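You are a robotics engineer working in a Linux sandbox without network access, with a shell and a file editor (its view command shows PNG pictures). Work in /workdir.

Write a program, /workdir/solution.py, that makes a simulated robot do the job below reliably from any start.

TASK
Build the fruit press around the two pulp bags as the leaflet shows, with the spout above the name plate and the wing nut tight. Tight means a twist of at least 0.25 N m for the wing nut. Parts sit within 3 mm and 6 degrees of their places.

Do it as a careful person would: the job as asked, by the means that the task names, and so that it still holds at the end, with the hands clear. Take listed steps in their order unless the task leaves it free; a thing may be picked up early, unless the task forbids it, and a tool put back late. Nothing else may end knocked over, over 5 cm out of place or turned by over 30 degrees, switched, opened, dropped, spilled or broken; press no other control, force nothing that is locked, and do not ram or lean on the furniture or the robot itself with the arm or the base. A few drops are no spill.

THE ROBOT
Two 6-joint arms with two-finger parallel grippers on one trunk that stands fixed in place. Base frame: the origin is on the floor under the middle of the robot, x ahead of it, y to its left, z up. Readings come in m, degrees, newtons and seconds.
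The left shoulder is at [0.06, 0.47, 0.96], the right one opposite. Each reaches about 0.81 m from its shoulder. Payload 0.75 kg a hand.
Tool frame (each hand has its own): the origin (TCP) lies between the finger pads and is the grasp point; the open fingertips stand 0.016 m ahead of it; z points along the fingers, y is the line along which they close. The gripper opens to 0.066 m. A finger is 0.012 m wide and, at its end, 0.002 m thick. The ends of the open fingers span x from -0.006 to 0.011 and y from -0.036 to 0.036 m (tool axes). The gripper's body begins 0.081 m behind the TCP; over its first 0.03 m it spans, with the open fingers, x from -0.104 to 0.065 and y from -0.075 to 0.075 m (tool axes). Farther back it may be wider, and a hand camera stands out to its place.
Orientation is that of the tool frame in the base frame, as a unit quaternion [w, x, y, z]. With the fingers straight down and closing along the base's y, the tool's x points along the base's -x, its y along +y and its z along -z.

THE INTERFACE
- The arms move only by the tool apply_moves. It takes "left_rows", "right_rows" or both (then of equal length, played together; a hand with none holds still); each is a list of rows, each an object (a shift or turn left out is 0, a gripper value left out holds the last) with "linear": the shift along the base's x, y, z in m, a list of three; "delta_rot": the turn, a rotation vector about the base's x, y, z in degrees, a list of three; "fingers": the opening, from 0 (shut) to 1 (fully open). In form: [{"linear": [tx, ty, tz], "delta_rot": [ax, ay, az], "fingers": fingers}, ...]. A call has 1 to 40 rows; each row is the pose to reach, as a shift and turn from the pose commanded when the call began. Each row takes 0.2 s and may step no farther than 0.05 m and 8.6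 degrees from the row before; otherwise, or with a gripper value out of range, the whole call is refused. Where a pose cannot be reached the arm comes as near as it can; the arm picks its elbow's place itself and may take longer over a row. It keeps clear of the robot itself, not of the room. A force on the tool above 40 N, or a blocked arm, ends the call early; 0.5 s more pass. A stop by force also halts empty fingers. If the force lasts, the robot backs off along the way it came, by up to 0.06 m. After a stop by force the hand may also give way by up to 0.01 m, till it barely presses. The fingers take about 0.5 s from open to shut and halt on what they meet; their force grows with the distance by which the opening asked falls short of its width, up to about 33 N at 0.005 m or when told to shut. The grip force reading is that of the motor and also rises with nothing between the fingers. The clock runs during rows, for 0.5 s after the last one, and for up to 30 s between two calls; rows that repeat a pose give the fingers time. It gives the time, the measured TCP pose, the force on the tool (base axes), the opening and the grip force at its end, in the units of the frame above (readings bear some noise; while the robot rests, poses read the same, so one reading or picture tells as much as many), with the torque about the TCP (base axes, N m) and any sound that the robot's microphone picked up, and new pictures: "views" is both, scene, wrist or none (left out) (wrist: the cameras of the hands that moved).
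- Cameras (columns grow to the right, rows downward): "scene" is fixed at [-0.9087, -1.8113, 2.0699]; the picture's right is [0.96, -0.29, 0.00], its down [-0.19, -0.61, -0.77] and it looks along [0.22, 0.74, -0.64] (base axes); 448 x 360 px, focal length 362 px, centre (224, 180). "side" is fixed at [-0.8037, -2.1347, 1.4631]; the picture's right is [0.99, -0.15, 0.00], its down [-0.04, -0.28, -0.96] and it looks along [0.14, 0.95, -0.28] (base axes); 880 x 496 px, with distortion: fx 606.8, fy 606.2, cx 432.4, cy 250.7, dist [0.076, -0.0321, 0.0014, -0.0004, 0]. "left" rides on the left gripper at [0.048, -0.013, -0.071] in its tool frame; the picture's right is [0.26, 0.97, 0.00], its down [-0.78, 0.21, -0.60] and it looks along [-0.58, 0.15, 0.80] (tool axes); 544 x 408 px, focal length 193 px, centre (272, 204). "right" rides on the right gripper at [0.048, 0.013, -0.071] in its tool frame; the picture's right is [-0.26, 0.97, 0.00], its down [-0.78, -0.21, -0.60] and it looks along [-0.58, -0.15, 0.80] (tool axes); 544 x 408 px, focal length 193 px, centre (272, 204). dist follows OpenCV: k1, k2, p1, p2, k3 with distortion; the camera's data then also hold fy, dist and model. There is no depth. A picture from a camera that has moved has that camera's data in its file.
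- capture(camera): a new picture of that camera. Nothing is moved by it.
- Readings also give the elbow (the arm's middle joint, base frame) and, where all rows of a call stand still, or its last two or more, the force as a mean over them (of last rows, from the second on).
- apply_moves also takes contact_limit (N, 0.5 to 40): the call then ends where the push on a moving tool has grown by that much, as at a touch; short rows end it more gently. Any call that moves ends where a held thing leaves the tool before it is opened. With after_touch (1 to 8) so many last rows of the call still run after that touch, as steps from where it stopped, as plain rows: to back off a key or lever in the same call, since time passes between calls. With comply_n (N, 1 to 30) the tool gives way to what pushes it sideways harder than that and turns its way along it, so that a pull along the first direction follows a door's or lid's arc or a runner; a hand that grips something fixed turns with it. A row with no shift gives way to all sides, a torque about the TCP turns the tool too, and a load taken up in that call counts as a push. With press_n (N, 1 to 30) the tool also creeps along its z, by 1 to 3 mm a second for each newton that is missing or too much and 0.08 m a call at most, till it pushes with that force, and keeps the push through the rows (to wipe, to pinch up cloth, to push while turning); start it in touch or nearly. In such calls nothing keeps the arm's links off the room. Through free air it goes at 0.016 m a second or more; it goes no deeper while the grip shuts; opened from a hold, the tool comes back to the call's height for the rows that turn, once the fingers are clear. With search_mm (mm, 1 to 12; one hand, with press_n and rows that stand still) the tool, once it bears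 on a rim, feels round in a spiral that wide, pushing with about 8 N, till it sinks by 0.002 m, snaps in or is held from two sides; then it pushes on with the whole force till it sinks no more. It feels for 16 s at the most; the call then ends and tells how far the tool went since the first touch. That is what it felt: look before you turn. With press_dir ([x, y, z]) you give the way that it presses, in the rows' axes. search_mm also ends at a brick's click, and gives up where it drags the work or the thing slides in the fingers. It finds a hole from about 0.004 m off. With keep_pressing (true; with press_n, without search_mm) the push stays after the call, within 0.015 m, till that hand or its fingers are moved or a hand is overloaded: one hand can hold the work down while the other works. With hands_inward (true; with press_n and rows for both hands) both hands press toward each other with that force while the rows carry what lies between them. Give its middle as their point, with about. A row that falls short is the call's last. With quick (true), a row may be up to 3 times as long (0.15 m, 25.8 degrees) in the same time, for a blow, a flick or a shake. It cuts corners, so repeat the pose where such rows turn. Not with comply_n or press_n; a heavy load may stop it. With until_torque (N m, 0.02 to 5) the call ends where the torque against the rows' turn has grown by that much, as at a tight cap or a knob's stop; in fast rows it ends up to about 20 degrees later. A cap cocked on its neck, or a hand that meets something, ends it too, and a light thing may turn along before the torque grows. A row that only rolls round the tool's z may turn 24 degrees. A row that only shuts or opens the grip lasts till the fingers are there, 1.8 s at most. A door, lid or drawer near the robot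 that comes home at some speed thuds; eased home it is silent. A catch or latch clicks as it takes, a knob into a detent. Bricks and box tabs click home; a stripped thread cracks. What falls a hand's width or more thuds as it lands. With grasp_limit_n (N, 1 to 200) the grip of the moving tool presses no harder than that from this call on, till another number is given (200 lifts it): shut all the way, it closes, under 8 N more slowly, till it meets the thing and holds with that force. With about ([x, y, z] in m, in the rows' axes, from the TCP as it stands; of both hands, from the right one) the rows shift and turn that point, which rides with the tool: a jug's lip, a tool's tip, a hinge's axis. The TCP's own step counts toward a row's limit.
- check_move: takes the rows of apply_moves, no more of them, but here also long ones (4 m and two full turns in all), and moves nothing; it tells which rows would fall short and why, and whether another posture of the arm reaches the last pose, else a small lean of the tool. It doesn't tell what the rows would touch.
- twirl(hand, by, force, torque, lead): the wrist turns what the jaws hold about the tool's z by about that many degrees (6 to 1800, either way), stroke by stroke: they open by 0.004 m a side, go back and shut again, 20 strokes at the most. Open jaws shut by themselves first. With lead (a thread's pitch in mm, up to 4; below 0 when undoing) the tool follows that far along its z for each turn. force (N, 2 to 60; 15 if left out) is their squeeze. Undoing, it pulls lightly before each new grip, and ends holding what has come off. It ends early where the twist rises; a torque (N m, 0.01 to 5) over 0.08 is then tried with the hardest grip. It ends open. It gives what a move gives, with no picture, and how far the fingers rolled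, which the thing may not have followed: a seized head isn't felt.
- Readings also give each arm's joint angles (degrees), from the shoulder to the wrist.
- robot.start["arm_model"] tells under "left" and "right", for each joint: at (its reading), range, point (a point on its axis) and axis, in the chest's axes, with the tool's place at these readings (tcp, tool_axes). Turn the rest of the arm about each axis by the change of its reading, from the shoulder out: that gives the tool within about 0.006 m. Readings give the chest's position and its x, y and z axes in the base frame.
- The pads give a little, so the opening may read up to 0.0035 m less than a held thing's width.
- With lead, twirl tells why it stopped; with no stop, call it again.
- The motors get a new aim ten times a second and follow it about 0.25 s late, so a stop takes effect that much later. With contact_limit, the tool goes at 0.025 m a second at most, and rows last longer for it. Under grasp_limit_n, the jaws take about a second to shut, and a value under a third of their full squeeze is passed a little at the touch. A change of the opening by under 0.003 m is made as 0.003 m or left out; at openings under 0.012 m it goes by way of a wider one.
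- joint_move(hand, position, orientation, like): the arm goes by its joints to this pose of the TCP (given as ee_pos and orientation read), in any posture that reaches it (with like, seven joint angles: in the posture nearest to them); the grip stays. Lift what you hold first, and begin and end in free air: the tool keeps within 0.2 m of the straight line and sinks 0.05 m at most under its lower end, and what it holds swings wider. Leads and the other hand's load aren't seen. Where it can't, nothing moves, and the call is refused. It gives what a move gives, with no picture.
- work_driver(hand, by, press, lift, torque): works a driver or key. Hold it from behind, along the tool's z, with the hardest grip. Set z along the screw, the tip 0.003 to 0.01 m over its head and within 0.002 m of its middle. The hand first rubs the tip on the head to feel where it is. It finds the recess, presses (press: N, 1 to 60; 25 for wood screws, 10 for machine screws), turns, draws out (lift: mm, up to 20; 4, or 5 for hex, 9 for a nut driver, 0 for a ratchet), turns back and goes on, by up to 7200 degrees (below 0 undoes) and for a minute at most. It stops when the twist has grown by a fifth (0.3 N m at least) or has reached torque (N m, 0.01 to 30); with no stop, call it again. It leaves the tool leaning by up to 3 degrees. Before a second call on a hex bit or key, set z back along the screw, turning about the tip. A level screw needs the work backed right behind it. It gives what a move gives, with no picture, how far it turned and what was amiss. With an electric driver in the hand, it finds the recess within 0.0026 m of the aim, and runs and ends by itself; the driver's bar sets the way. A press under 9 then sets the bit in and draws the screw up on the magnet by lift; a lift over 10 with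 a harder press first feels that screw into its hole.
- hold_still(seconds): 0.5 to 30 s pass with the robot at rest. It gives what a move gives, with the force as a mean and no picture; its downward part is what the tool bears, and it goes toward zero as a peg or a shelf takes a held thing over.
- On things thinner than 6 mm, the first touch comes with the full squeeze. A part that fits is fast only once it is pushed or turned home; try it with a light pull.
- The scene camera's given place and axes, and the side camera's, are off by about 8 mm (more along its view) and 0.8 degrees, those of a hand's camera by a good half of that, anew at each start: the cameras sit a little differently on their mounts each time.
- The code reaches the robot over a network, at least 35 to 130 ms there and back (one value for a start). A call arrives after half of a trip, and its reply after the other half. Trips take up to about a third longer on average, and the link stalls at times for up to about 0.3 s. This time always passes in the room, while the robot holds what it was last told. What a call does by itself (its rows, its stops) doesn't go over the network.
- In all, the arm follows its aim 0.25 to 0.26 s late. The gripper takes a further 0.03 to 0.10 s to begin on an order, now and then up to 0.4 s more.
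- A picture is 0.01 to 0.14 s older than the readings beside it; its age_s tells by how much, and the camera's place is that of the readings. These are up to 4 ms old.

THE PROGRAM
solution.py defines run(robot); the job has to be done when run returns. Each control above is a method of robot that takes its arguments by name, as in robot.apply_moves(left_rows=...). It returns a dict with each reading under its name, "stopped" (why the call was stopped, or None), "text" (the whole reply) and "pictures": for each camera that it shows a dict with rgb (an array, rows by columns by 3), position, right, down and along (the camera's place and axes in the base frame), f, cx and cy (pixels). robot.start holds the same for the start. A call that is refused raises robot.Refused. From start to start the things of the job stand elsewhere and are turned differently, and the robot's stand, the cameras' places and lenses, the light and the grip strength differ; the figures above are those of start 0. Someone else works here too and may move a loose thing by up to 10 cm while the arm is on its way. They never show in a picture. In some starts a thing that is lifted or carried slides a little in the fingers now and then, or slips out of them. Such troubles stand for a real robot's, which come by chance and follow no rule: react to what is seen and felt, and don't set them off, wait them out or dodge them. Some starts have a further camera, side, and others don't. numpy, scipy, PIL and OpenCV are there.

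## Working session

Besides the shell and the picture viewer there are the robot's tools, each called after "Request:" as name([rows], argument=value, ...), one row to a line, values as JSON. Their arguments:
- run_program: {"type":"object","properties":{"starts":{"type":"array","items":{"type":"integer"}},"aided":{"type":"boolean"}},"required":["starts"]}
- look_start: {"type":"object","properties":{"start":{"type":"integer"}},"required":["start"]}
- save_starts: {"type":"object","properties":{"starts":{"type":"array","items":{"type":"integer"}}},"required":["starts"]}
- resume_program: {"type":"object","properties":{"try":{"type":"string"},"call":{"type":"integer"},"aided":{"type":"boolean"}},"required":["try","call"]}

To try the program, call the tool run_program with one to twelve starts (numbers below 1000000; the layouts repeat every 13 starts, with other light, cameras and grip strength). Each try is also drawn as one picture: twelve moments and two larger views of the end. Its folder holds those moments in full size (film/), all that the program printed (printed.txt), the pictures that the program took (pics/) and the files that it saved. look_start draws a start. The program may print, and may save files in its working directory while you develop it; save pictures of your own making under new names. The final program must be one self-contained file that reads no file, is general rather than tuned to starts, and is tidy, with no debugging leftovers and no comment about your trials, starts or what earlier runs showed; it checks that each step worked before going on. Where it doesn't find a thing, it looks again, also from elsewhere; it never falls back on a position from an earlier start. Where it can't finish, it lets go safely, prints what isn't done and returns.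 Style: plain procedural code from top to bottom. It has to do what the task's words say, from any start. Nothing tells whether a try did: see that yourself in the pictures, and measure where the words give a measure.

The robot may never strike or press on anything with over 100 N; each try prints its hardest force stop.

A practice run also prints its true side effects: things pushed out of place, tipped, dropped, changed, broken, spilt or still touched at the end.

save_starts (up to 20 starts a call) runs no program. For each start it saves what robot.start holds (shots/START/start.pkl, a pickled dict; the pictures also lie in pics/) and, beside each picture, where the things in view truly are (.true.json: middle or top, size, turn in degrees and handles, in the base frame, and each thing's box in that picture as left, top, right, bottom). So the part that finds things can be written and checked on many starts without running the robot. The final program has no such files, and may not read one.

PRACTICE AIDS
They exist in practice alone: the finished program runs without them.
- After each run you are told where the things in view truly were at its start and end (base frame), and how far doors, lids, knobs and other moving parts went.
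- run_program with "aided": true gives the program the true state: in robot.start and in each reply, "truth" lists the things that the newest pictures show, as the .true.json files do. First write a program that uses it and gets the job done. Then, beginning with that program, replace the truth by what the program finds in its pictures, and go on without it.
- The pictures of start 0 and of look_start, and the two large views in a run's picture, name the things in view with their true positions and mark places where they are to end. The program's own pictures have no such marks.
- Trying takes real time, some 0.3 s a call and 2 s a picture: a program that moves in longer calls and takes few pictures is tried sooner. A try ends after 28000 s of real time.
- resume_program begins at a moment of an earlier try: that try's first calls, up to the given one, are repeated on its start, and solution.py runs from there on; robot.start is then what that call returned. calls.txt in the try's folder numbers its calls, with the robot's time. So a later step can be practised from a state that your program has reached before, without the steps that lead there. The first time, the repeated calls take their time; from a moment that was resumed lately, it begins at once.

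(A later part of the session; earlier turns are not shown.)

```bash
cd /workdir && wc -l src/*.py && cat src/d_parts.py src/h_find.py
```

```text
  100 src/a_geo.py
  193 src/b_arm.py
  117 src/c_see.py
   83 src/d_parts.py
  256 src/e_vision.py
  158 src/f_calib.py
   75 src/g_plan.py
  205 src/h_find.py
  216 src/i_hand.py
  248 src/j_build.py
   36 src/z_run.py
 1687 total
# ---------------------------------------------------------------- the parts

# Tints are log red/green, log green/blue and log brightness against the table, then the width of each.
RED = (1.0, 0.1, -0.75, 0.4, 0.2, 0.9)
DARK_RED = (1.3, 0.14, -1.6, 0.5, 0.2, 1.0)
IRON = (0.0, -0.02, -0.8, 0.07, 0.08, 0.45)
STEEL = (0.02, 0.0, 0.0, 0.08, 0.08, 0.8)
YELLOW = (0.2, 0.6, -0.2, 0.2, 0.45, 0.9)
PULP = (0.09, 0.37, 0.1, 0.1, 0.28, 0.6)
BEECH = (0.22, 0.34, -0.1, 0.12, 0.18, 0.7)
OAK = (0.31, 0.36, -0.4, 0.13, 0.17, 0.6)
WALNUT = (0.3, 0.24, -0.77, 0.13, 0.13, 0.55)
BRASS = (0.24, 1.0, -0.65, 0.18, 0.5, 1.0)
SHADE = (0.0, 0.0, -1.2, 0.15, 0.15, 0.8)

DECK, SPINDLE_TOP = 32.0, 202.0             # heights on the base
FLOOR, SLOT_FLOOR, SLOT_RADIUS = 16.0, 4.0, 48.6    # measures of the pan

SPINDLE = np.vstack([drum(5.6, 48, 197, count=16), dots(4, SPINDLE_TOP, 16)])
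BASE = shape("base", turns=2, lumps=[(box(-80, 80, -80, 80, 12, DECK, 2.5), ANY), (SPINDLE, ANY)],
             edges=[oblong(-8, 8, -8, 8, 48)], solids=[box(-8, 8, -8, 8, DECK, 48)],
             spots=[(np.vstack([dots(95, DECK, 4), dots(68, DECK)]), IRON)])
NAME_PLATE = line((80.2, -44, 21.5), (80.2, 44, 21.5), step=5)[:, :3]

SLOT_EDGES = np.vstack([oblong(43.6, 54.65, -15.55, 15.55, FLOOR, 1, BRIGHT), line((58, -15.5, FLOOR), (58, 15.5, FLOOR), (-1, 0, 0), BRIGHT)])
PAN = shape(
    "pan", turns=8,
    edges=[placed(SLOT_EDGES, frame(axes=rz(45 * k))) for k in range(8)]
    + [oblong(-8.5, 8.5, -8.5, 8.5, FLOOR, 1, BRIGHT), circle(75, 21, -1, ANY, 90, 8), circle(72.45, 21, 1, BRIGHT, 90, 8),
       circle(75, 0, -1, WARM, 60, 10), oblong(-2.5, 2.5, 9.6, 39.7, 25.6), oblong(-2.5, 2.5, -39.7, -9.6, 25.6),
       line((76, 10.6, 12), (98, 10.6, 12), (0, -1, 0), WARM, 0.8), line((76, -10.6, 12), (98, -10.6, 12), (0, 1, 0), WARM, 0.8)],
    solids=[drum(75, 0, 4), drum(57, 0, FLOOR, count=16), box(-2.5, 2.5, 9.6, 39.7, 0, 25.6), box(-2.5, 2.5, -39.7, -9.6, 0, 25.6)]
    + ring(72, 75, 0, 19.8),
    spots=[(dots(30, FLOOR), RED), (dots(66, 18), DARK_RED)])


def pillow():
    directions = np.vstack([dots(np.cos(a), np.sin(a), 24) for a in np.radians(np.arange(-82.5, 90, 15))])
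    return directions / np.linalg.norm(directions, 3.7, axis=1)[:, None] * [29.5, 14.7, 27.3] + [0, 0, 27.5]


BAG = shape("pulp bag", turns=2, lumps=[(pillow(), GOLDEN)],
            spots=[(np.array([(x, y, z) for x in (-19, -7, 7, 19) for y, z in ((-8, 47), (8, 47), (0, 12.0))]), PULP)])

STAVE = shape("stave", turns=2, lumps=[(box(-15, 15, -5, 5, 0, 85, 0.8), GOLDEN)], edges=[oblong(-14.6, 14.6, -4.6, 4.6, 84.7)],
              spots=[(np.array([(x, 0, z) for x in (-10, 0, 10) for z in (10, 30, 50, 70, 82)]), BEECH)])

RACK_SLOTS = [frame([x, y, 6]) for y in (-28, 28) for x in (-78, -26, 26, 78)]
RACK = shape("rack", turns=2, lumps=[(box(-102, 102, -40, 40, 0, 26), ANY)])
FULL_RACK = shape("rack of staves", turns=2, lumps=RACK["lumps"] + [(apply(slot, STAVE["corners"]), GOLDEN) for slot in RACK_SLOTS],
                  spots=[(np.array([apply(slot, [x, 0, 85]) for slot in RACK_SLOTS for x in (-8, 8)]), BEECH)])

HOOP = shape("hoop", edges=[circle(60.1, 16, count=72), circle(45.5, 16, count=60), circle(60, 0, count=60)],
             solids=ring(45.5, 60.3, 13.5, 16) + ring(57, 60.3, 0, 16), spots=[(dots(53, 16), STEEL)])

PLATE = shape("pressing plate", lumps=[(drum(42, 0, 12, 0.8), WARM)], solids=[drum(16.8, 0, 30)],
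              edges=[bore(30), circle(16.8, 29.8, count=36)], spots=[(dots(33, 12), OAK), (dots(12, 30, 4), OAK)])

SPACER = shape("spacer", lumps=[(drum(24, 0, 18, 0.8), ANY)], edges=[bore(18), circle(23.6, 17.6, count=36)],
               spots=[(dots(17, 18), WALNUT)])

WASHER = shape("washer", solids=[drum(19, 0, 8, 0.5)], edges=[bore(8), circle(18.9, 7.7, count=30)],
               spots=[(dots(12, 8), STEEL), (dots(2.5, 8, 5), SHADE)])

WING = np.array([(x, y, z) for x, z in ((11, 4), (28, 11), (28, 27), (21, 29), (11, 19.5)) for y in (-2.6, 2.6)])
NUT = shape("wing nut", turns=2, lumps=[(drum(12, 0, 20, 0.6), WARM), (WING, WARM), (WING * [-1, 1, 1], WARM)], edges=[bore(20), bore(2.4)],
            spots=[(np.vstack([dots(9.5, 16, 4), [(x, 0, abs(x)) for x in (-23, -17, 17, 23)]]), BRASS)])

# The gripper in the tool frame: the middle between the fingertips, the pieces of a finger, and the body.
TIP = np.array([3.5, 0, 16])
FINGER = [np.array([(x, depth, z) for x, z, depths in rims for depth in depths], float) for rims in (
    [(8.7, 16, (0, 1.8)), (-1.1, 16, (0, 1.8)), (19, -36, (5.15, 25)), (-19.7, -36, (5.15, 25))],
    [(19, -36, (5, 27)), (25, -42, (6, 28)), (27, -49, (7, 28)), (25, -55, (7, 28)), (19, -58, (8, 28)),
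     (-25, -58, (8, 28)), (-25, -51, (7, 28)), (-20, -36, (5, 27))],
    [(x, z, (8, 28)) for x in (-22, 19) for z in (-58, -81)])]
GRIPPER = [box(-17, 22, -75, 75, -108, -81), box(40, 66, -24, 24, -92, -66), box(22, 66, -24, 24, -125, -85),
           box(-104, -17, -28, 28, -145, -103), box(-35, 35, -35, 35, -235, -105)]


def jaws(opening):
    """The convex pieces of both fingers, the tips first."""
    return [(corners + [0, opening / 2, 0]) * [1, side, 1] for corners in FINGER for side in (-1, 1)]

# ---------------------------------------------------------------- finding things

def grip_at(point, toward, lean):
    """The tool's pose on a part with the fingertips at a point. A lean below 0 has the camera on top."""
    axes = leaning(toward + 180 * (lean < 0), lean)
    return frame(point - axes @ TIP, axes)


def tipped(part, vector, height=None):
    """A part turned about its middle, which may also be set at another height."""
    centre = middle(part, frame())
    return frame([0, 0, height or centre[2]], turn(vector)) @ frame(-centre)


# For each part: the least merit of a true sighting, the ways it rests on the table, the poses in which it is alike,
# its width in the jaws, the slack of the open jaws, how far it must go straight up, and its grips, the best first.
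# Makeshifts are grips, with their widths, that only serve to set a part up for a proper one; the first stands it up.
ON_END, ROUND = tipped(BAG, [0, 90, 0]), turned(frame())
BASE.update(opening=33,
            grips=[grip_at(rz(toward) @ [13, 0, 37.5], toward, lean) for lean in (53, -50) for toward in (270, 180)],
            spindle_grips=[grip_at(rz(toward) @ [20, 0, 58], toward, 56) for toward in (255, 240, 215, 190, 170)])
PAN.update(merit=0.38, rests=[frame()], alike=[frame()], similar=turned(frame(), 8), width=5, slack=7, lift=180,
           grips=[grip_at([0, 20 * side, 19.3], -90 * side, lean) for lean in (-38, -45, 38, 45) for side in (-1, 1)])
BAG.update(merit=0.28, rests=[frame([0, 0, 2]), tipped(BAG, [90, 0, 0], 17)], width=29, slack=9, lift=40, rocks=15,
           leanings=[tipped(BAG, [angle, 0, 0], height) for angle, height in ((65, 25), (75, 68), (15, 75))],
           alike=[frame()] + [tipped(BAG, 180 * axis) for axis in np.eye(3)],
           grips=[grip_at([-13, 0, 30], 0, lean) for lean in (-43, -52, 25, 40, 47, 55)],
           makeshifts=[(grip_at([0, 3, 24], 90, lean), 56) for lean in (50, -45, 58)]
           + [(grip_at([-13, 0, 30], skew, lean), 30) for lean in (-43, 47) for skew in (-16, 16)]
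           + [(ON_END @ grip_at([0, 3, 24], 90, lean), 54) for lean in (-45, 50, -65, 90)])
STAVE.update(merit=0.4, width=30, slack=7, lift=55,
             rests=[frame(), tipped(STAVE, [90, 0, 0], 5), frame([0, 0, 6]), tipped(STAVE, [0, 90, 0], 15)],
             leanings=[tipped(STAVE, [angle, 0, 0], height) for angle, height in ((90, 35), (68, 22), (40, 45), (75, 65), (20, 75))],
             alike=[frame()] + [tipped(STAVE, 180 * axis) for axis in np.eye(3)],
             grips=[grip_at([0, -1.5, 73], 90, lean) for lean in (20, 12, 28, 36)],
             makeshifts=[(grip_at([0, 1.5, 60], 90, lean), 30) for lean in (-55, 57, -45, -68, 68)]
             + [(grip_at([3, 0, 60], 0, lean), 10) for lean in (-50, 53, -65)])
HOOP.update(merit=0.36, rests=[frame()], alike=ROUND, width=15, slack=7, lift=110,
            grips=[grip_at([52.9, 0, 9], toward, lean) for lean in (20, 30, 40) for toward in (-90, 90)])
PLATE.update(merit=0.42, rests=[frame()], alike=ROUND, width=34, slack=9, lift=110,
             grips=[grip_at([0, 0, 18], 0, lean) for lean in (0, 12, 24, 36)])
SPACER.update(merit=0.45, rests=[frame()], alike=ROUND, width=48, slack=8, lift=80,
              grips=[grip_at([0, 0, 6], 0, lean) for lean in (0, 12, 24, 36)])
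WASHER.update(merit=0.42, rests=[frame()], alike=ROUND, width=38, slack=8, lift=45,
              grips=[grip_at([0, 0, 1.5 + lean / 15], 0, lean) for lean in (0, 12, 24, 36)])
NUT.update(merit=0.3, alike=turned(frame(), 2), similar=[frame(), tipped(NUT, [180, 0, 0])], width=24, slack=8, lift=35, rocks=25,
           rests=[frame(), tipped(NUT, [90, 0, 0], 12), tipped(NUT, [136, 0, 0], 12.3), tipped(NUT, [180, 0, 0])],
           grips=[grip_at([-TIP[0], 0, 5], 0, lean) for lean in (0, 20, 45)],
           makeshifts=[(grip_at([0, 7.5, 11], 90, lean), 56) for lean in (47, -45)]
           + [(grip_at([0, 4, 21], 90, lean), 56) for lean in (135, -135)])
FULL_RACK.update(merit=0.5)
KIT = [PAN, BAG, BAG, *[STAVE] * 8, HOOP, PLATE, SPACER, SPACER, WASHER, NUT]


def known(part):
    return [pose for other, pose in STATE["loose"] if other is part]


def forget(*poses):
    STATE["loose"] = [thing for thing in STATE["loose"] if all(thing[1] is not pose for pose in poses)]


def clashes(part, pose):
    """Whether a part at a pose would lie within a thing that is known."""
    centre = middle(part, pose)
    core = np.vstack([centre, *[centre + 0.5 * (apply(pose, points) - centre) for points, _ in part["spots"]]])
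    return any(size(centre - middle(other, place)) < 10 or distance(other["solids"], apply(inv(place), core)) < -1
               for other, place in bodies())


def close_view(hand, place):
    """Looks at a place from near by."""
    stances = [leaning(0, lean) for lean in (0, -25, 15, 30, 45)]
    stances = [frame(-axes @ (mount(hand)[:3, 3] + [-17, 0, 170]), axes) for axes in stances]
    sides, points = turned(frame(place), 12), obstacles(bodies())
    options = [(*easiest(hand, sides, stance, OPEN, points, 0), stance) for stance in stances]
    _, index, stance = max(options, key=lambda option: min(option[0], 6))
    travel(hand, within_reach(hand, sides[index] @ stance), OPEN)
    return look(hand)


def levelled(part, pose):
    """A pose that is nearly level, made quite so."""
    axis = max(np.vstack([pose[:3, :3].T, -pose[:3, :3].T]), key=lambda axis: axis[2])
    spin, centre = np.degrees(np.cross(axis, [0, 0, 1])), middle(part, pose)
    return frame(centre, turn(spin)) @ frame(-centre) @ pose if size(spin) < part.get("rocks", 5) else pose


def sight_loose(view, part, guesses, least):
    """Measures a loose part anew near the poses that it may have; it most likely rests level. Gives its pose,
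    or None if it is not there. A bag's outline tells little of its tilt."""
    forget(*guesses)
    spin, lean, sightings = 1 if part["turns"] else 0.01, 0.3 if part is BAG else 10, []
    for guess in [guess @ other for guess in guesses for other in part.get("similar", [frame()])]:
        sureness, pose = track(view, part, levelled(part, guess), bodies(), frame(middle(part, guess)),
                               [3, 3, 1, 0.3, 0.3, 3 * spin], [4, 4, 5, lean, lean, 8 * spin])
        pose = levelled(part, pose)
        oddness = abs(middle(part, pose) - middle(part, guess))[2] + 5 * (np.abs(pose[2, :3]).max() < 0.999)
        sightings.append((sureness * (1 - 0.03 * oddness), sureness, pose))
    _, sureness, pose = max(sightings, key=lambda sighting: sighting[0])
    if sureness < least:
        return None
    STATE["loose"].append((part, pose))
    return pose


def sight_rack(view):
    """Takes note of the rack and the staves in it. A first fit may be off by one slot."""
    for found in detect(view, FULL_RACK, frame([0, 0, TABLE]), 2, built())[:1]:
        poses = [found["pose"] @ frame([shift, 0, 0]) for shift in (-52, 0, 52)]
        found = best_of(fit(view, FULL_RACK, pose, spread(pose, [2, 2, 0.7, 0.3, 0.3, 1]), built(), 500) for pose in poses)
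        if found["merit"] > FULL_RACK["merit"] and in_sight(view, FULL_RACK, found["pose"]) > 0.9:
            STATE["loose"] += [(RACK, found["pose"])] + [(STAVE, found["pose"] @ slot) for slot in RACK_SLOTS]


def finds(view, part, fallen):
    """How surely and where a view shows further parts of a kind, the surest first."""
    for other, pose in bodies():     # convex things that are known get a tint that nothing has
        if len(other["solids"]) == 1 and other is not RACK:
            cv2.fillConvexPoly(view["tints"], outline(view, apply(pose, other["corners"])), (-1, -1, 0))
    ways = [(rest, 0.4) for rest in part["rests"]] + [(rest, 6) for rest in part.get("leanings", ())]
    sightings = []
    for rest, level in ways if fallen else ways[:1]:
        for found in detect(view, part, raised(rest, TABLE), 4, built(), level):
            if abs(middle(part, found["pose"])[2] - middle(part, rest)[2] - TABLE) < 22:
                sightings.append(((1 - 0.03 * level) * found["merit"] / part["merit"], found["pose"]))
    return sorted(sightings, key=lambda sighting: -sighting[0])


def inspect(view, part, pose):
    """Takes note of a part that a close view shows near a pose, in whichever way it lies there."""
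    guesses = [pose] + [other for _, other in finds(view, part, True) if size(middle(part, other) - middle(part, pose)) < 25][:3]
    sight_loose(view, part, guesses + [guess @ ON_END for guess in guesses if part is BAG and abs(guess[2, 1]) > 0.7], 1)


def search(hand, *wanted, thorough=False):
    """Looks over the table till the wanted parts are known. A thorough search begins where something went wrong,
    also looks for fallen parts and for staves without their rack, and looks closely at each find."""
    def missing(part):
        return len(known(part)) < sum(other is part for other in wanted)

    for place in STATE[hand]["troubles"] * thorough + LOOKOUTS[hand]:
        if not any(map(missing, wanted)):
            return
        view = view_from_above(hand, np.array(place))
        if missing(STAVE) and not thorough:
            sight_rack(view)
        for part in {part["name"]: part for part in wanted if missing(part) and (thorough or part is not STAVE)}.values():
            for sureness, pose in finds(view, part, thorough):
                if not missing(part) or sureness < 0.8 or clashes(part, pose) or apart(pose, frame(SHOULDER[hand])) > 780:
                    continue
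                if sureness > 1.4 and not thorough:
                    STATE["loose"].append((part, pose))
                else:
                    inspect(close_view(hand, middle(part, pose)), part, pose)


def whole_press():
    """What is built so far as one part, with the edges of its firm pieces."""
    edges = [placed(part["edges"], place) for part, place in STATE["built"] if part is BASE or part is PAN or part is HOOP]
    staves = [(apply(place, STAVE["corners"]), ANY) for part, place in STATE["built"] if part is STAVE]
    return dict(BASE, edges=np.vstack(edges), lumps=BASE["lumps"] + staves * (len(staves) == 8),
                solids=[planes @ inv(place) for part, place in STATE["built"] for planes in part["solids"]],
                spots=[(apply(place, points), tint) for part, place in STATE["built"][:2] for points, tint in part["spots"]])


def sight_press(view):
    """Measures the place of the press anew."""
    load, press = STATE[view["hand"]]["load"], STATE["press"]
    found = fit(view, dict(whole_press(), spots=()), press, spread(press, [3, 3, 0.7, 0.2, 0.2, 2]),
                [(load[0], view["tool"] @ load[1])] if load else [])
    if found["sharpness"] < 0.36:
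        raise Mishap("the press is not where it was")
    STATE["press"] = frame(found["pose"][:3, 3], rz(yaw(found["pose"])))


def find_press(hand):
    """Looks for the press again from above."""
    for place in [STATE["press"][:2, 3], *LOOKOUTS[hand]]:
        view, press = view_from_above(hand, np.array(place)), whole_press()
        found = fit(view, press, STATE["press"], spread(STATE["press"], [5, 5, 2, 0.5, 0.5, 7]))
        if found["sharpness"] < 0.6:
            found = best_of([found] + detect(view, dict(press, turns=4), frame([0, 0, TABLE]), 2))
        if found["sharpness"] > 0.43 and found["merit"] > 0.33:
            before = yaw(STATE["press"])
            STATE["press"] = frame([*found["pose"][:2, 3], TABLE], rz(before + wrap(yaw(found["pose"]) - before, 90)))
            return
    raise RuntimeError("the press is not to be found")


def find_base():
    """Calibrates both arms, which also measures the base, and tells by the views on which side its name plate is."""
    def yellowness(pose):
        points, total = apply(pose, NAME_PLATE), 0
        for view in map(orient, views):
            at = cells(view, project(view, points))
            total += tint_map(view, YELLOW)[at][~view["blind"][at] & ~hidden(points, view["camera"][:3, 3], [(BASE, pose)])].sum()
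        return total

    views = calibrate("left") + calibrate("right")
    if "base" not in STATE["marks"]:
        raise Mishap("the base is not to be seen")
    STATE.update(press=max(turned(mark_pose(STATE["marks"]["base"]), 4), key=yellowness), built=[(BASE, frame())])
```

```bash
cd /workdir && cat src/i_hand.py
```

```text
# ---------------------------------------------------------------- handling

def choose_grip(hand, part, poses, goals):
    """The one of the loose parts at poses, turned to face the hand, and the grip, with its width and the jaws' opening,
    that suit there and, if they can, at a goal."""
    options, points, width = [], obstacles(built()), part["width"]
    grips = [(grip, width, max(-3, easiest(hand, goals, grip, width + 4, points, part["lift"])[0])) for grip in part["grips"]]
    grips += [(grip, width, -3) for grip, width in part.get("makeshifts", ())]
    for pose in poses:
        sides, points = [pose @ other for other in part["alike"]], obstacles(bodies(pose))
        for rank, (grip, width, at_goal) in enumerate(grips):
            for opening, drawback in ((min(OPEN, width + 2 * part["slack"]), 0.4 * rank), (width + 7, 6 + 0.4 * rank)):
                room, index = easiest(hand, sides, grip, opening, points, 40)
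                ease = min(room, at_goal) + min(room, 3) - drawback - 0.004 * size(pose[:3, 3] - SHOULDER[hand])
                if room > -4:
                    options.append((ease, pose, sides[index], grip, width, opening))
    if not options:
        forget(*poses)
        raise Mishap(f"there is no room to grip the {part['name']}")
    _, pose, side, *how = max(options, key=lambda option: option[0])
    pose[:] = side
    return pose, *how


def sight_load(view, needed=True):
    """Measures how the load sits in the fingers, where it may have slid. A bag's outline tells little of its tilt."""
    arm = STATE[view["hand"]]
    part, held = arm["load"]
    about, tight, loose = (held, [0.2, 0.2, 1.2], [0.2, 0.2, 8]) if part is BAG else (frame(TIP), [0.7, 1.2, 0.7], [1, 12, 1])
    sureness, pose = track(view, part, view["tool"] @ held, built(), view["tool"] @ about, [1.2, 0.5, 1, *tight], [6, 0.5, 6, *loose])
    if sureness > 0.5:
        arm["load"] = part, inv(view["tool"]) @ pose
    elif needed:
        raise Mishap(f"the {part['name']} is not seen in the fingers")


def well_held(hand):
    """Whether the load is in a proper grip, and has not slid far from it."""
    (part, held), grip = STATE[hand]["load"], STATE[hand]["grip"]
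    return any(grip is other for other in part["grips"]) and size(gap(inv(held) @ frame(TIP), grip @ frame(TIP))) < 9


def close_on(hand, part, width):
    STATE[hand]["width"] = width
    if abs(fingers(hand, 0) + 1.5 - width) > 3.5:
        raise Mishap(f"the fingers missed the {part['name']}")


def pick_up(hand, part, poses, goals):
    """Takes one of the loose parts at poses, if it can in a grip that will do at one of the goals."""
    expected, grip, width, opening = choose_grip(hand, part, poses, goals)
    hover = apply(expected, part["corners"])[:, 2].max() + 18 - apply(expected @ grip, TIP)[2]
    travel(hand, raised(expected @ grip, hover), opening)
    pose = sight_loose(look(hand), part, [expected], 0.8)
    if pose is None or size(gap(pose @ grip, expected @ grip)) > 20:
        forget(*[other for other in known(part) if other is not pose and apart(other, expected) < 200])
        raise Mishap(f"the {part['name']} is not where it was")
    forget(pose)
    settle(hand, raised(pose @ grip, hover - 10), 1.5)
    sink(hand, pose @ grip)
    close_on(hand, part, width)
    held = inv(tool_pose(hand)) @ pose
    STATE[hand].update(load=(part, frame([held[0, 3], inv(grip)[1, 3], held[2, 3]], inv(grip)[:3, :3])), grip=grip)
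    move(hand, raised(aim(hand), 40), pace=6)
    sight_load(look(hand), well_held(hand))


def let_go(hand, slack):
    """Opens the jaws by slack on each side and draws them off. Gives the pose at which the load was left."""
    part, held = STATE[hand]["load"]
    pose, STATE[hand]["load"] = tool_pose(hand) @ held, None
    fingers(hand, STATE[hand]["width"] + 2 * slack)
    move(hand, *[within_reach(hand, raised(aim(hand) @ frame([0, 0, -back]), up)) for back, up in ((8, 0), (15, 22))], pace=5)
    return pose


def free_spots(hand):
    """Places on the table near a hand, the one with most room around it first."""
    points = obstacles(bodies())[:, :2]
    spots = [(x, y) for x in (270, 310, 350, 400, 450) for y in (range(-320, -600, -30) if hand == "right" else range(100, 340, 30))]
    return [frame([*spot, TABLE]) for spot in sorted(spots, key=lambda spot: -min(120, np.linalg.norm(points - spot, axis=1).min()))]


def free_seat(hand, part, grip):
    """A pose on a free place of the table in which a part can be left and then be gripped better:
    upright if the present grip allows it, else lying."""
    def room(seat, better):
        now = easiest(hand, [seat], grip, OPEN, points, 40)[0]
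        return now if now < 0 else np.clip(easiest(hand, [seat @ other for other in part["alike"][:4]], better, OPEN, points, 40)[0], 0, now)

    points, options = obstacles(bodies()), []
    for rest, better in zip(part["rests"][:2], part["grips"][:1] + [grip for grip, _ in part.get("makeshifts", ())]):
        for spot in free_spots(hand)[:25]:
            seats = [pose @ rest @ flip for pose in turned(spot, 18) for flip in part["alike"][:2]]
            options += [(room(seat, better), seat) for seat in seats]
            ease, seat = max(options, key=lambda option: option[0])
            if ease > 3:
                return seat
    return seat


def put_down(hand):
    """Leaves the load on a free place of the table. A pan that has swung in the fingers swings back as it comes down."""
    arm = STATE[hand]
    part, held = arm["load"]
    grip = arm["grip"] if part is PAN else inv(held)
    seat = free_seat(hand, part, grip)
    travel(hand, raised(seat @ grip, TABLE + 20 - lowest_point(seat @ grip, arm["load"])))
    if part is PAN:
        arm["load"] = part, inv(grip)
    else:
        sight_load(look(hand), False)
    sink(hand, seat @ inv(arm["load"][1]))
    STATE["brought"] = False
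    STATE["loose"].append((part, let_go(hand, part["slack"])))


# ---------------------------------------------------------------- drawing the base near

WORKPLACE = frame([330, -118, TABLE], rz(168))      # here the right hand reaches all round the press from above


def margins(way, things):
    """How far the edge of the base stays from things at each pose of its way."""
    points = obstacles(things)
    return np.array([np.abs(apply(inv(base), points)[:, :2]).max(1).min() - 80 for base in way])


def base_way():
    """Poses of the base some 22 mm apart: straight toward the robot till it is past the rack and the pan, then to the workplace.
    The arm cannot push it across its reach, and can turn it only while it slides."""
    def cost(way):
        along, across, _ = np.abs([gap(b, a)[:3] @ rz(heading("right", a[:3, 3])) for a, b in zip(way, way[1:])]).T
        return (across - along).clip(0).sum() + sum((32 - margins(way, [thing])).clip(0).sum() for thing in large)

    start, large = STATE["press"], [thing for thing in STATE["loose"] if thing[0] is RACK or thing[0] is PAN]
    twist, ways = gap(WORKPLACE, start)[5], []
    for ahead in np.linspace(0, gap(WORKPLACE, start)[0], 7) if apart(start, WORKPLACE) > 3 * abs(twist) else [45]:
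        corners = np.array([start[:3, 3], start[:3, 3] + [ahead, 0, 0], WORKPLACE[:3, 3]])
        ends = np.r_[0, np.cumsum(np.linalg.norm(np.diff(corners, axis=0), axis=1))]
        ways.append([frame([np.interp(s, ends, c) for c in corners.T], rz(yaw(start) + twist * min(1, 1.4 * s / ends[2])))
                     for s in np.linspace(0, ends[2], int(ends[2] / 22) + 2)])
    return min(ways, key=cost)


def drawn_back(pose):
    return raised(pose @ frame([0, 0, -25]), 15)


def base_grip(hand, way):
    """The hand's poses along the next stage of a way. The square key turns the base, but holds only where a jaw pushes it;
    where there is no room for that, the spindle is gripped."""
    points = [obstacles(STATE["loose"] + [(BASE, base)]) for base in way]
    for grips, count, squareness in ((BASE["grips"], 7, 0.6), (BASE["spindle_grips"], 3, 0)):
        for grip in grips:
            poses = []
            for base, near in zip(way[:count], points):
                step = gap(base, way[len(poses) - 1])[:3] * bool(poses)
                room, before = [easiest(hand, [base], tool, BASE["opening"], near, 10)[0] for tool in (grip, drawn_back(grip))]
                if room < 0.5 or before < 2 or abs(step @ (base @ grip)[:3, 1]) < squareness * size(step):
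                    break
                poses.append(base @ grip)
            if len(poses) >= min(3, len(way)):
                note("GRIP", "sk"[count > 3] + str(int(bearing(grip[:3, 2]) % 360 + .5)), len(poses))
                return poses
    raise Mishap("the base cannot be gripped")


def haul(hand, pose):
    """Moves the tool toward a pose against the friction of the base. The soft waist needs a lead,
    and fingers that push outward need a lift or they dig in."""
    outward = rz(heading(hand, pose[:3, 3]))
    along = (gap(pose, tool_pose(hand))[:3] @ outward)[0]
    q = motor_angles(hand, shifted(pose, outward @ [np.clip(along, -33, 25) - along, 0, np.clip(0.6 * along, 0, 11)]))
    most, waist = min(6, np.degrees(55 / size(pose[:2, 3] - SHOULDER[hand][:2]))), STATE[hand]["angles"][0]
    q[0] = waist + np.clip(4 * (q[0] - waist), -most, most)
    move(hand, true_pose(hand, q), pace=10, free=False)


def draw_base(hand):
    """Slides the base, which is too heavy to lift, a stage toward the workplace."""
    poses = base_grip(hand, base_way())
    grip = inv(STATE["press"]) @ poses[0]
    travel(hand, drawn_back(poses[0]), BASE["opening"])
    sight_press(look(hand))
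    settle(hand, drawn_back(STATE["press"] @ grip), 2)
    sink(hand, STATE["press"] @ grip)
    if fingers(hand, 0) < 4:
        raise Mishap("the fingers missed the base")
    for pose in poses[1:] + [shifted(poses[-1], 0.5 * gap(poses[-1], poses[-2])[:3])]:
        haul(hand, pose)
    move(hand, tool_pose(hand), pace=10, free=False)
    base = tool_pose(hand) @ inv(grip)
    STATE["press"] = frame([*base[:2, 3], TABLE], rz(yaw(base)))
    fingers(hand, BASE["opening"])
    move(hand, drawn_back(aim(hand)), pace=8)
    find_press(hand)


def bring_base_near():
    if STATE["right"]["load"]:
        put_down("right")
    for hand, wanted in (("left", (PAN, BAG, BAG, HOOP)), ("right", (SPACER, SPACER, WASHER, NUT, PLATE, STAVE))):
        use(hand)
        search(hand, *wanted)
    for _ in range(10):
        if apart(STATE["press"], WORKPLACE) < 22 and abs(gap(STATE["press"], WORKPLACE)[5]) < 7:
            return
        for part, pose in list(STATE["loose"]):
            if any(part is small for small in (PLATE, SPACER, WASHER, NUT)) and margins(base_way(), [(part, pose)]).min() < 30:
                pick_up("right", part, [pose], turned(free_spots("right")[0]))
                put_down("right")
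        draw_base("right")
        note("BASE", gap(STATE["press"], WORKPLACE))
```

```bash
cd /workdir && cat src/j_build.py src/z_run.py
```

```text
# ---------------------------------------------------------------- building

SLOTS = [frame([0, 0, DECK], rz(45 * k)) @ frame([SLOT_RADIUS, 0, SLOT_FLOOR], rz(90)) for k in (5, 6, 4, 7, 3, 0, 2, 1)]
PINCHES = [grip_at([0, 0, 77], toward, lean) for toward in (0, 180) for lean in (30, 40, 50, -30, -40, -50)]
ASIDE = 1.2 * np.array([(x, y, 0) for x, y in ((0, 0), (0, 1), (0, -1), (1, 0), (-1, 0), (1, 1), (-1, -1), (1, -1), (-1, 1))])
PITCH = 1.75
TIGHT = 0.45        # N m beyond what the freely running nut takes
TRIES = 6


def seat_pose(hand, place, height=0):
    """The tool's pose with its load that high over a place on the press."""
    return raised(STATE["press"] @ place @ inv(STATE[hand]["load"][1]), height)


def attainable(hand, place, height):
    """A height over a place, lessened as far as the arm's reach demands and the load allows."""
    while height > STATE[hand]["load"][0]["lift"] and leeway(hand, seat_pose(hand, place, height + 6)) < -2:
        height -= 4
    return height


def fetch(hand, part, places, height):
    """Brings a part over the one of its places that suits the arm best, and gives that place.
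    A part that is held in a way that does not suit is put down and taken anew."""
    use(hand)
    arm, goals = STATE[hand], [STATE["press"] @ place for place in places]
    if not arm["load"]:
        search(hand, *[other for other in KIT[len(STATE["built"]) - 1:] if other is part], thorough=True)
        if not known(part):
            raise Mishap(f"the {part['name']} is not to be found")
        if part is PAN:     # it will hide the base, so the empty hand looks from where it is to go
            travel(hand, raised(goals[0] @ choose_grip(hand, part, known(part), goals)[1], 25), OPEN)
            sight_press(look(hand))
        in_the_way = [pose for pose in known(part) if size((middle(part, pose) - STATE["press"][:3, 3])[:2]) < 95]
        pick_up(hand, part, in_the_way or known(part), goals)
    for _ in range(4):
        room, index = easiest(hand, goals, inv(arm["load"][1]), part["width"] + 4, obstacles(built()), part["lift"])
        note("room", room)
        if room > -4 and well_held(hand):
            travel(hand, seat_pose(hand, places[index], attainable(hand, places[index], height) + 6))
            return places[index]
        put_down(hand)
        pick_up(hand, part, known(part)[-1:], goals)
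    raise Mishap(f"no grip on the {part['name']} suits")


def line_up(hand, place, height, within):
    """Holds the load that high over its place, by sight of it and of the press."""
    part = STATE[hand]["load"][0]
    for _ in range(4):
        settle(hand, seat_pose(hand, place, height), within)
        view = look(hand)
        sight_load(view)
        if part is not PAN:
            sight_press(view)
        if (part is BAG or part is PAN) and not well_held(hand):
            raise Mishap(f"the {part['name']} has slid in the fingers")
        miss = gap(raised(STATE["press"] @ place, height), view["tool"] @ STATE[hand]["load"][1])
        note("miss", miss)
        if size(miss[:2]) < 1.4 * within and size(miss[2:]) < 2.5:
            break


def lower(hand, place, height):
    """Lowers the load to a height over its place. False if it catches, which a stave may show only by sliding."""
    part = STATE[hand]["load"][0]
    sink(hand, seat_pose(hand, place, height))
    if part is STAVE:
        sight_load(look(hand))
    miss = gap(tool_pose(hand) @ STATE[hand]["load"][1], raised(STATE["press"] @ place, height))
    note("down", height, miss)
    return miss[2] < (2.6 if part is STAVE and height else 4.5) and size(miss) < 8


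def work_down(hand, place, within, height, *depths):
    """Lines the load up at a height and lowers it. Where it catches, lifts it and tries a little aside."""
    for aside in ASIDE:
        line_up(hand, place @ frame(aside), attainable(hand, place, height), within)
        if all(lower(hand, place @ frame(aside), depth) for depth in depths):
            return
    raise Mishap(f"the {STATE[hand]['load'][0]['name']} does not go down")


def check_seat(hand, part, place):
    """Makes sure that a part is seen at its place. If it is seen askew near by, it counts as loose.
    Nothing but the floor holds a bag in its place."""
    goal, spin = STATE["press"] @ place, 1 if part["turns"] else 0.01
    play, shift, angle = ([3, 3, 0.3, 0.2, 0.2, 8], 2.3, 4.5) if part is BAG else ([1.4, 1.4, 1.4, 1.5, 1.5, 1.8 * spin], 3.2, 6)
    angle += 4 * (part is STAVE)
    for again in (False, True):
        view = close_view(hand, middle(part, goal) + [0, 0, 30]) if again else look(hand)
        sureness, pose = track(view, part, goal, built(), None, play, [5, 5, 5, 6 * play[3], 6 * play[4], 10 * spin])
        miss = gap(pose, goal)
        note("SITS", part["name"], sureness, miss)
        clear_view = again or part is not BAG or tilt(view["camera"]) > 115
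        if clear_view and sureness > 0.75 and size(miss[:2]) < shift + 0.6 * again and abs(miss[2]) < 5 and size(miss[3:]) < angle:
            return
    inspect(view, part, pose)
    raise Mishap(f"the {part['name']} does not sit at its place")


def build_in(hand, part, place, *stages):
    """Builds a part in. Each stage tells how closely and how high it is lined up, and to which heights it is then lowered.
    A part that was lost over its place may have dropped into it."""
    if STATE[hand]["load"] or not STATE["brought"]:
        place = fetch(hand, part, [place] if part is STAVE else [place @ other for other in part["alike"]], stages[0][1])
        STATE["brought"] = True
        for stage in stages:
            work_down(hand, place, *stage)
        let_go(hand, 3.5)
    STATE["brought"] = False
    check_seat(hand, part, place)
    STATE["built"].append((part, place))


def set_stave(slot):
    """Lines a stave up above its neighbours and then above its slot."""
    build_in("right", STAVE, slot, (1.2, 92), (0.5, 16, 6, 0))


def true_up_staves(hand):
    """Pinches any stave upright that has been left leaning in its slot."""
    for _ in SLOTS:
        view = view_from_above(hand, STATE["press"][:3, 3])
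        sight_press(view)
        things = built()
        leans = [tilt(fit(view, STAVE, goal, spread(goal, [0.5, 0.3, 0.7, 4, 0.3, 0.7], goal),
                          [thing for thing in things if thing[1] is not goal])["pose"]) for _, goal in things[-len(SLOTS):]]
        note("LEANS", np.array(leans))
        if max(leans) < 3:
            return
        pinches = [SLOTS[np.argmax(leans)] @ pinch for pinch in PINCHES]
        pinch = pinches[easiest(hand, [STATE["press"] @ pinch for pinch in pinches], frame(), 38, obstacles(things), 25)[1]]
        travel(hand, raised(STATE["press"] @ pinch, 25), 38)
        sight_press(look(hand))
        settle(hand, raised(STATE["press"] @ pinch, 18))
        sink(hand, STATE["press"] @ pinch)
        fingers(hand, 13)
        fingers(hand, 38)
        move(hand, raised(aim(hand), 25), pace=6)
    raise RuntimeError("a stave keeps leaning")


def thread_on(part, level):
    """Slides a part down the spindle to a level on the press."""
    over = SPINDLE_TOP - level + 5
    build_in("right", part, frame([0, 0, level]), (0.8, over, over - 13, 0))


def sight_nut(hand):
    """Measures the level and the turn of the nut on the spindle."""
    view = look(hand)
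    sight_press(view)
    *below, (_, guess) = built()
    found = fit(view, NUT, guess, spread(guess, [1, 1, 1.5, 1.5, 1.5, 30]), below)
    place = inv(STATE["press"]) @ found["pose"]
    note("NUT", found["merit"], place[:3, 3], tilt(place), yaw(place))
    if found["merit"] < NUT["merit"] or tilt(place) > 6:
        raise Mishap("the wing nut is not seen upright on the spindle")
    STATE["built"][-1] = NUT, frame([0, 0, place[2, 3]], rz(yaw(place)))


def grip_nut(hand):
    """Rolls the open jaws back round the wings and grips the hub between them."""
    def grip():
        sides = [pose @ NUT["grips"][0] for pose in turned(built()[-1][1], 2)]
        return min(sides, key=lambda pose: abs(motor_angles(hand, pose)[5] + 75))

    fingers(hand, OPEN)
    if apart(aim(hand), grip()) > 4:
        travel(hand, raised(grip(), 35))
        sight_nut(hand)
    move(hand, grip(), pace=6)
    sight_nut(hand)
    settle(hand, grip())
    close_on(hand, NUT, NUT["width"])


def turn_nut(hand, angle, **options):
    """Turns the gripped nut down its thread. False if the torque asked for ended that."""
    axis, start, before = STATE["press"], aim(hand), STATE[hand]["angles"][5]
    screws = [axis @ frame([0, 0, -1.5 * PITCH * a / 360], rz(-a)) @ inv(axis) for a in np.linspace(0, angle, int(angle / 7) + 3)[1:]]
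    free = send(hand, [motor_angles(hand, screw @ start) for screw in screws], **options)
    STATE["built"][-1] = NUT, STATE["built"][-1][1] @ frame(axes=rz(before - STATE[hand]["angles"][5]))
    return free


def tighten_nut(hand):
    """Runs the nut down in half turns. Once it bears, goes on in small steps till it is tight."""
    arm, idle = STATE[hand], []
    for _ in range(30):
        grip_nut(hand)
        if turn_nut(hand, 160 - arm["aim"][5], until_torque=0.15):
            idle.append(STATE["reply"][hand + "_ft_torque"][2])
            continue
        while arm["aim"][5] < 160:
            turn_nut(hand, 3)
            note("TWIST", STATE["reply"][hand + "_ft_torque"][2], np.median(idle or [0.15]))
            if STATE["reply"][hand + "_ft_torque"][2] > np.median(idle or [0.15]) + TIGHT:
                fingers(hand, OPEN)
                sight_nut(hand)
                if STATE["built"][-1][1][2, 3] > STATE["built"][-2][1][2, 3] + 12:
                    raise RuntimeError("the wing nut is stuck above the washer")
                return
    raise RuntimeError("the wing nut does not get tight")


def let_off(unload):
    """Gets the hand off whatever it touches. With unload, it puts down what it holds."""
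    hand = STATE["busy"]
    arm = STATE[hand]
    arm["troubles"] = [aim(hand)[:2, 3]] + [place for place in arm["troubles"][:3] if size(place - aim(hand)[:2, 3]) > 60]
    if arm["load"] and fingers(hand, 0) < max(1, arm["width"] - 12):
        arm["load"] = None
    if not arm["load"]:
        fingers(hand, arm["opening"] + 8)
    rise(hand, min(aim(hand)[2, 3] + 25, OVERHEAD + 20))
    if arm["load"] and unload:
        put_down(hand)


def persist(step, *arguments):
    """Does a step, trying again after a mishap; every other time a load is put down and taken anew."""
    for attempt in range(TRIES):
        try:
            if attempt:
                let_off(attempt % 2 == 0)
                if STATE["built"] and not STATE[STATE["busy"]]["load"]:
                    find_press(STATE["busy"])
            return step(*arguments)
        except (Mishap, STATE["robot"].Refused) as mishap:
            trouble = str(mishap)
            note("MISHAP", trouble)
    raise RuntimeError(trouble)


STEPS = [("calibration", find_base),
         ("base", bring_base_near),
         ("pan", build_in, "left", PAN, frame([0, 0, DECK]), (0.8, SPINDLE_TOP - DECK + 6, SPINDLE_TOP - DECK - 8), (0.8, 21, 9, 0)),
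         *[("pulp bag", build_in, "left", BAG, frame([x, 0, DECK + FLOOR], rz(90)), (0.8, 13, 0.5)) for x in (-21.8, 23)],
         *[("stave", set_stave, slot) for slot in SLOTS],
         ("check of the staves", true_up_staves, "right"),
         ("hoop", build_in, "left", HOOP, frame([0, 0, 107.5]), (0.8, 24, 6)),
         *[(part["name"], thread_on, part, level) for part, level in ((PLATE, 102), (SPACER, 132), (SPACER, 150), (WASHER, 168), (NUT, 188))],
         ("tightening", tighten_nut, "right")]


# ---------------------------------------------------------------- the job

def begin(robot):
    STATE.update(robot=robot, left={}, right={}, values=np.zeros(30), sightings=[], marks={}, misfit=0.0,
                 loose=[], built=[], press=frame(), busy="right", brought=False, step=0)
    take_readings(robot.start)
    for hand in HANDS:
        angles = STATE[hand]["angles"]
        STATE[hand].update(load=None, troubles=[], aim=angles, command=links(hand, angles - sag(hand, angles))[0])


def leave():
    """Puts down what is held, or at last just lets go of it, and takes the hand clear."""
    for attempt in range(4):
        try:
            if attempt >= 2:
                STATE[STATE["busy"]]["load"] = None
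            let_off(True)
            return park(STATE["busy"])
        except (Mishap, STATE["robot"].Refused) as mishap:
            print(f"Trouble in getting clear: {mishap}.")


def run(robot):
    begin(robot)
    try:
        while STATE["step"] < len(STEPS):
            note("STEP", STATE["step"], STEPS[STATE["step"]][0], STATE["reply"]["time"])
            persist(*STEPS[STATE["step"]][1:])
            STATE["step"] += 1
        print("The press is built and the wing nut is tight.")
    except RuntimeError as trouble:
        print(f"Gave up, as {trouble}. Not done: {', '.join(step[0] for step in STEPS[STATE['step']:])}.")
    leave()
```

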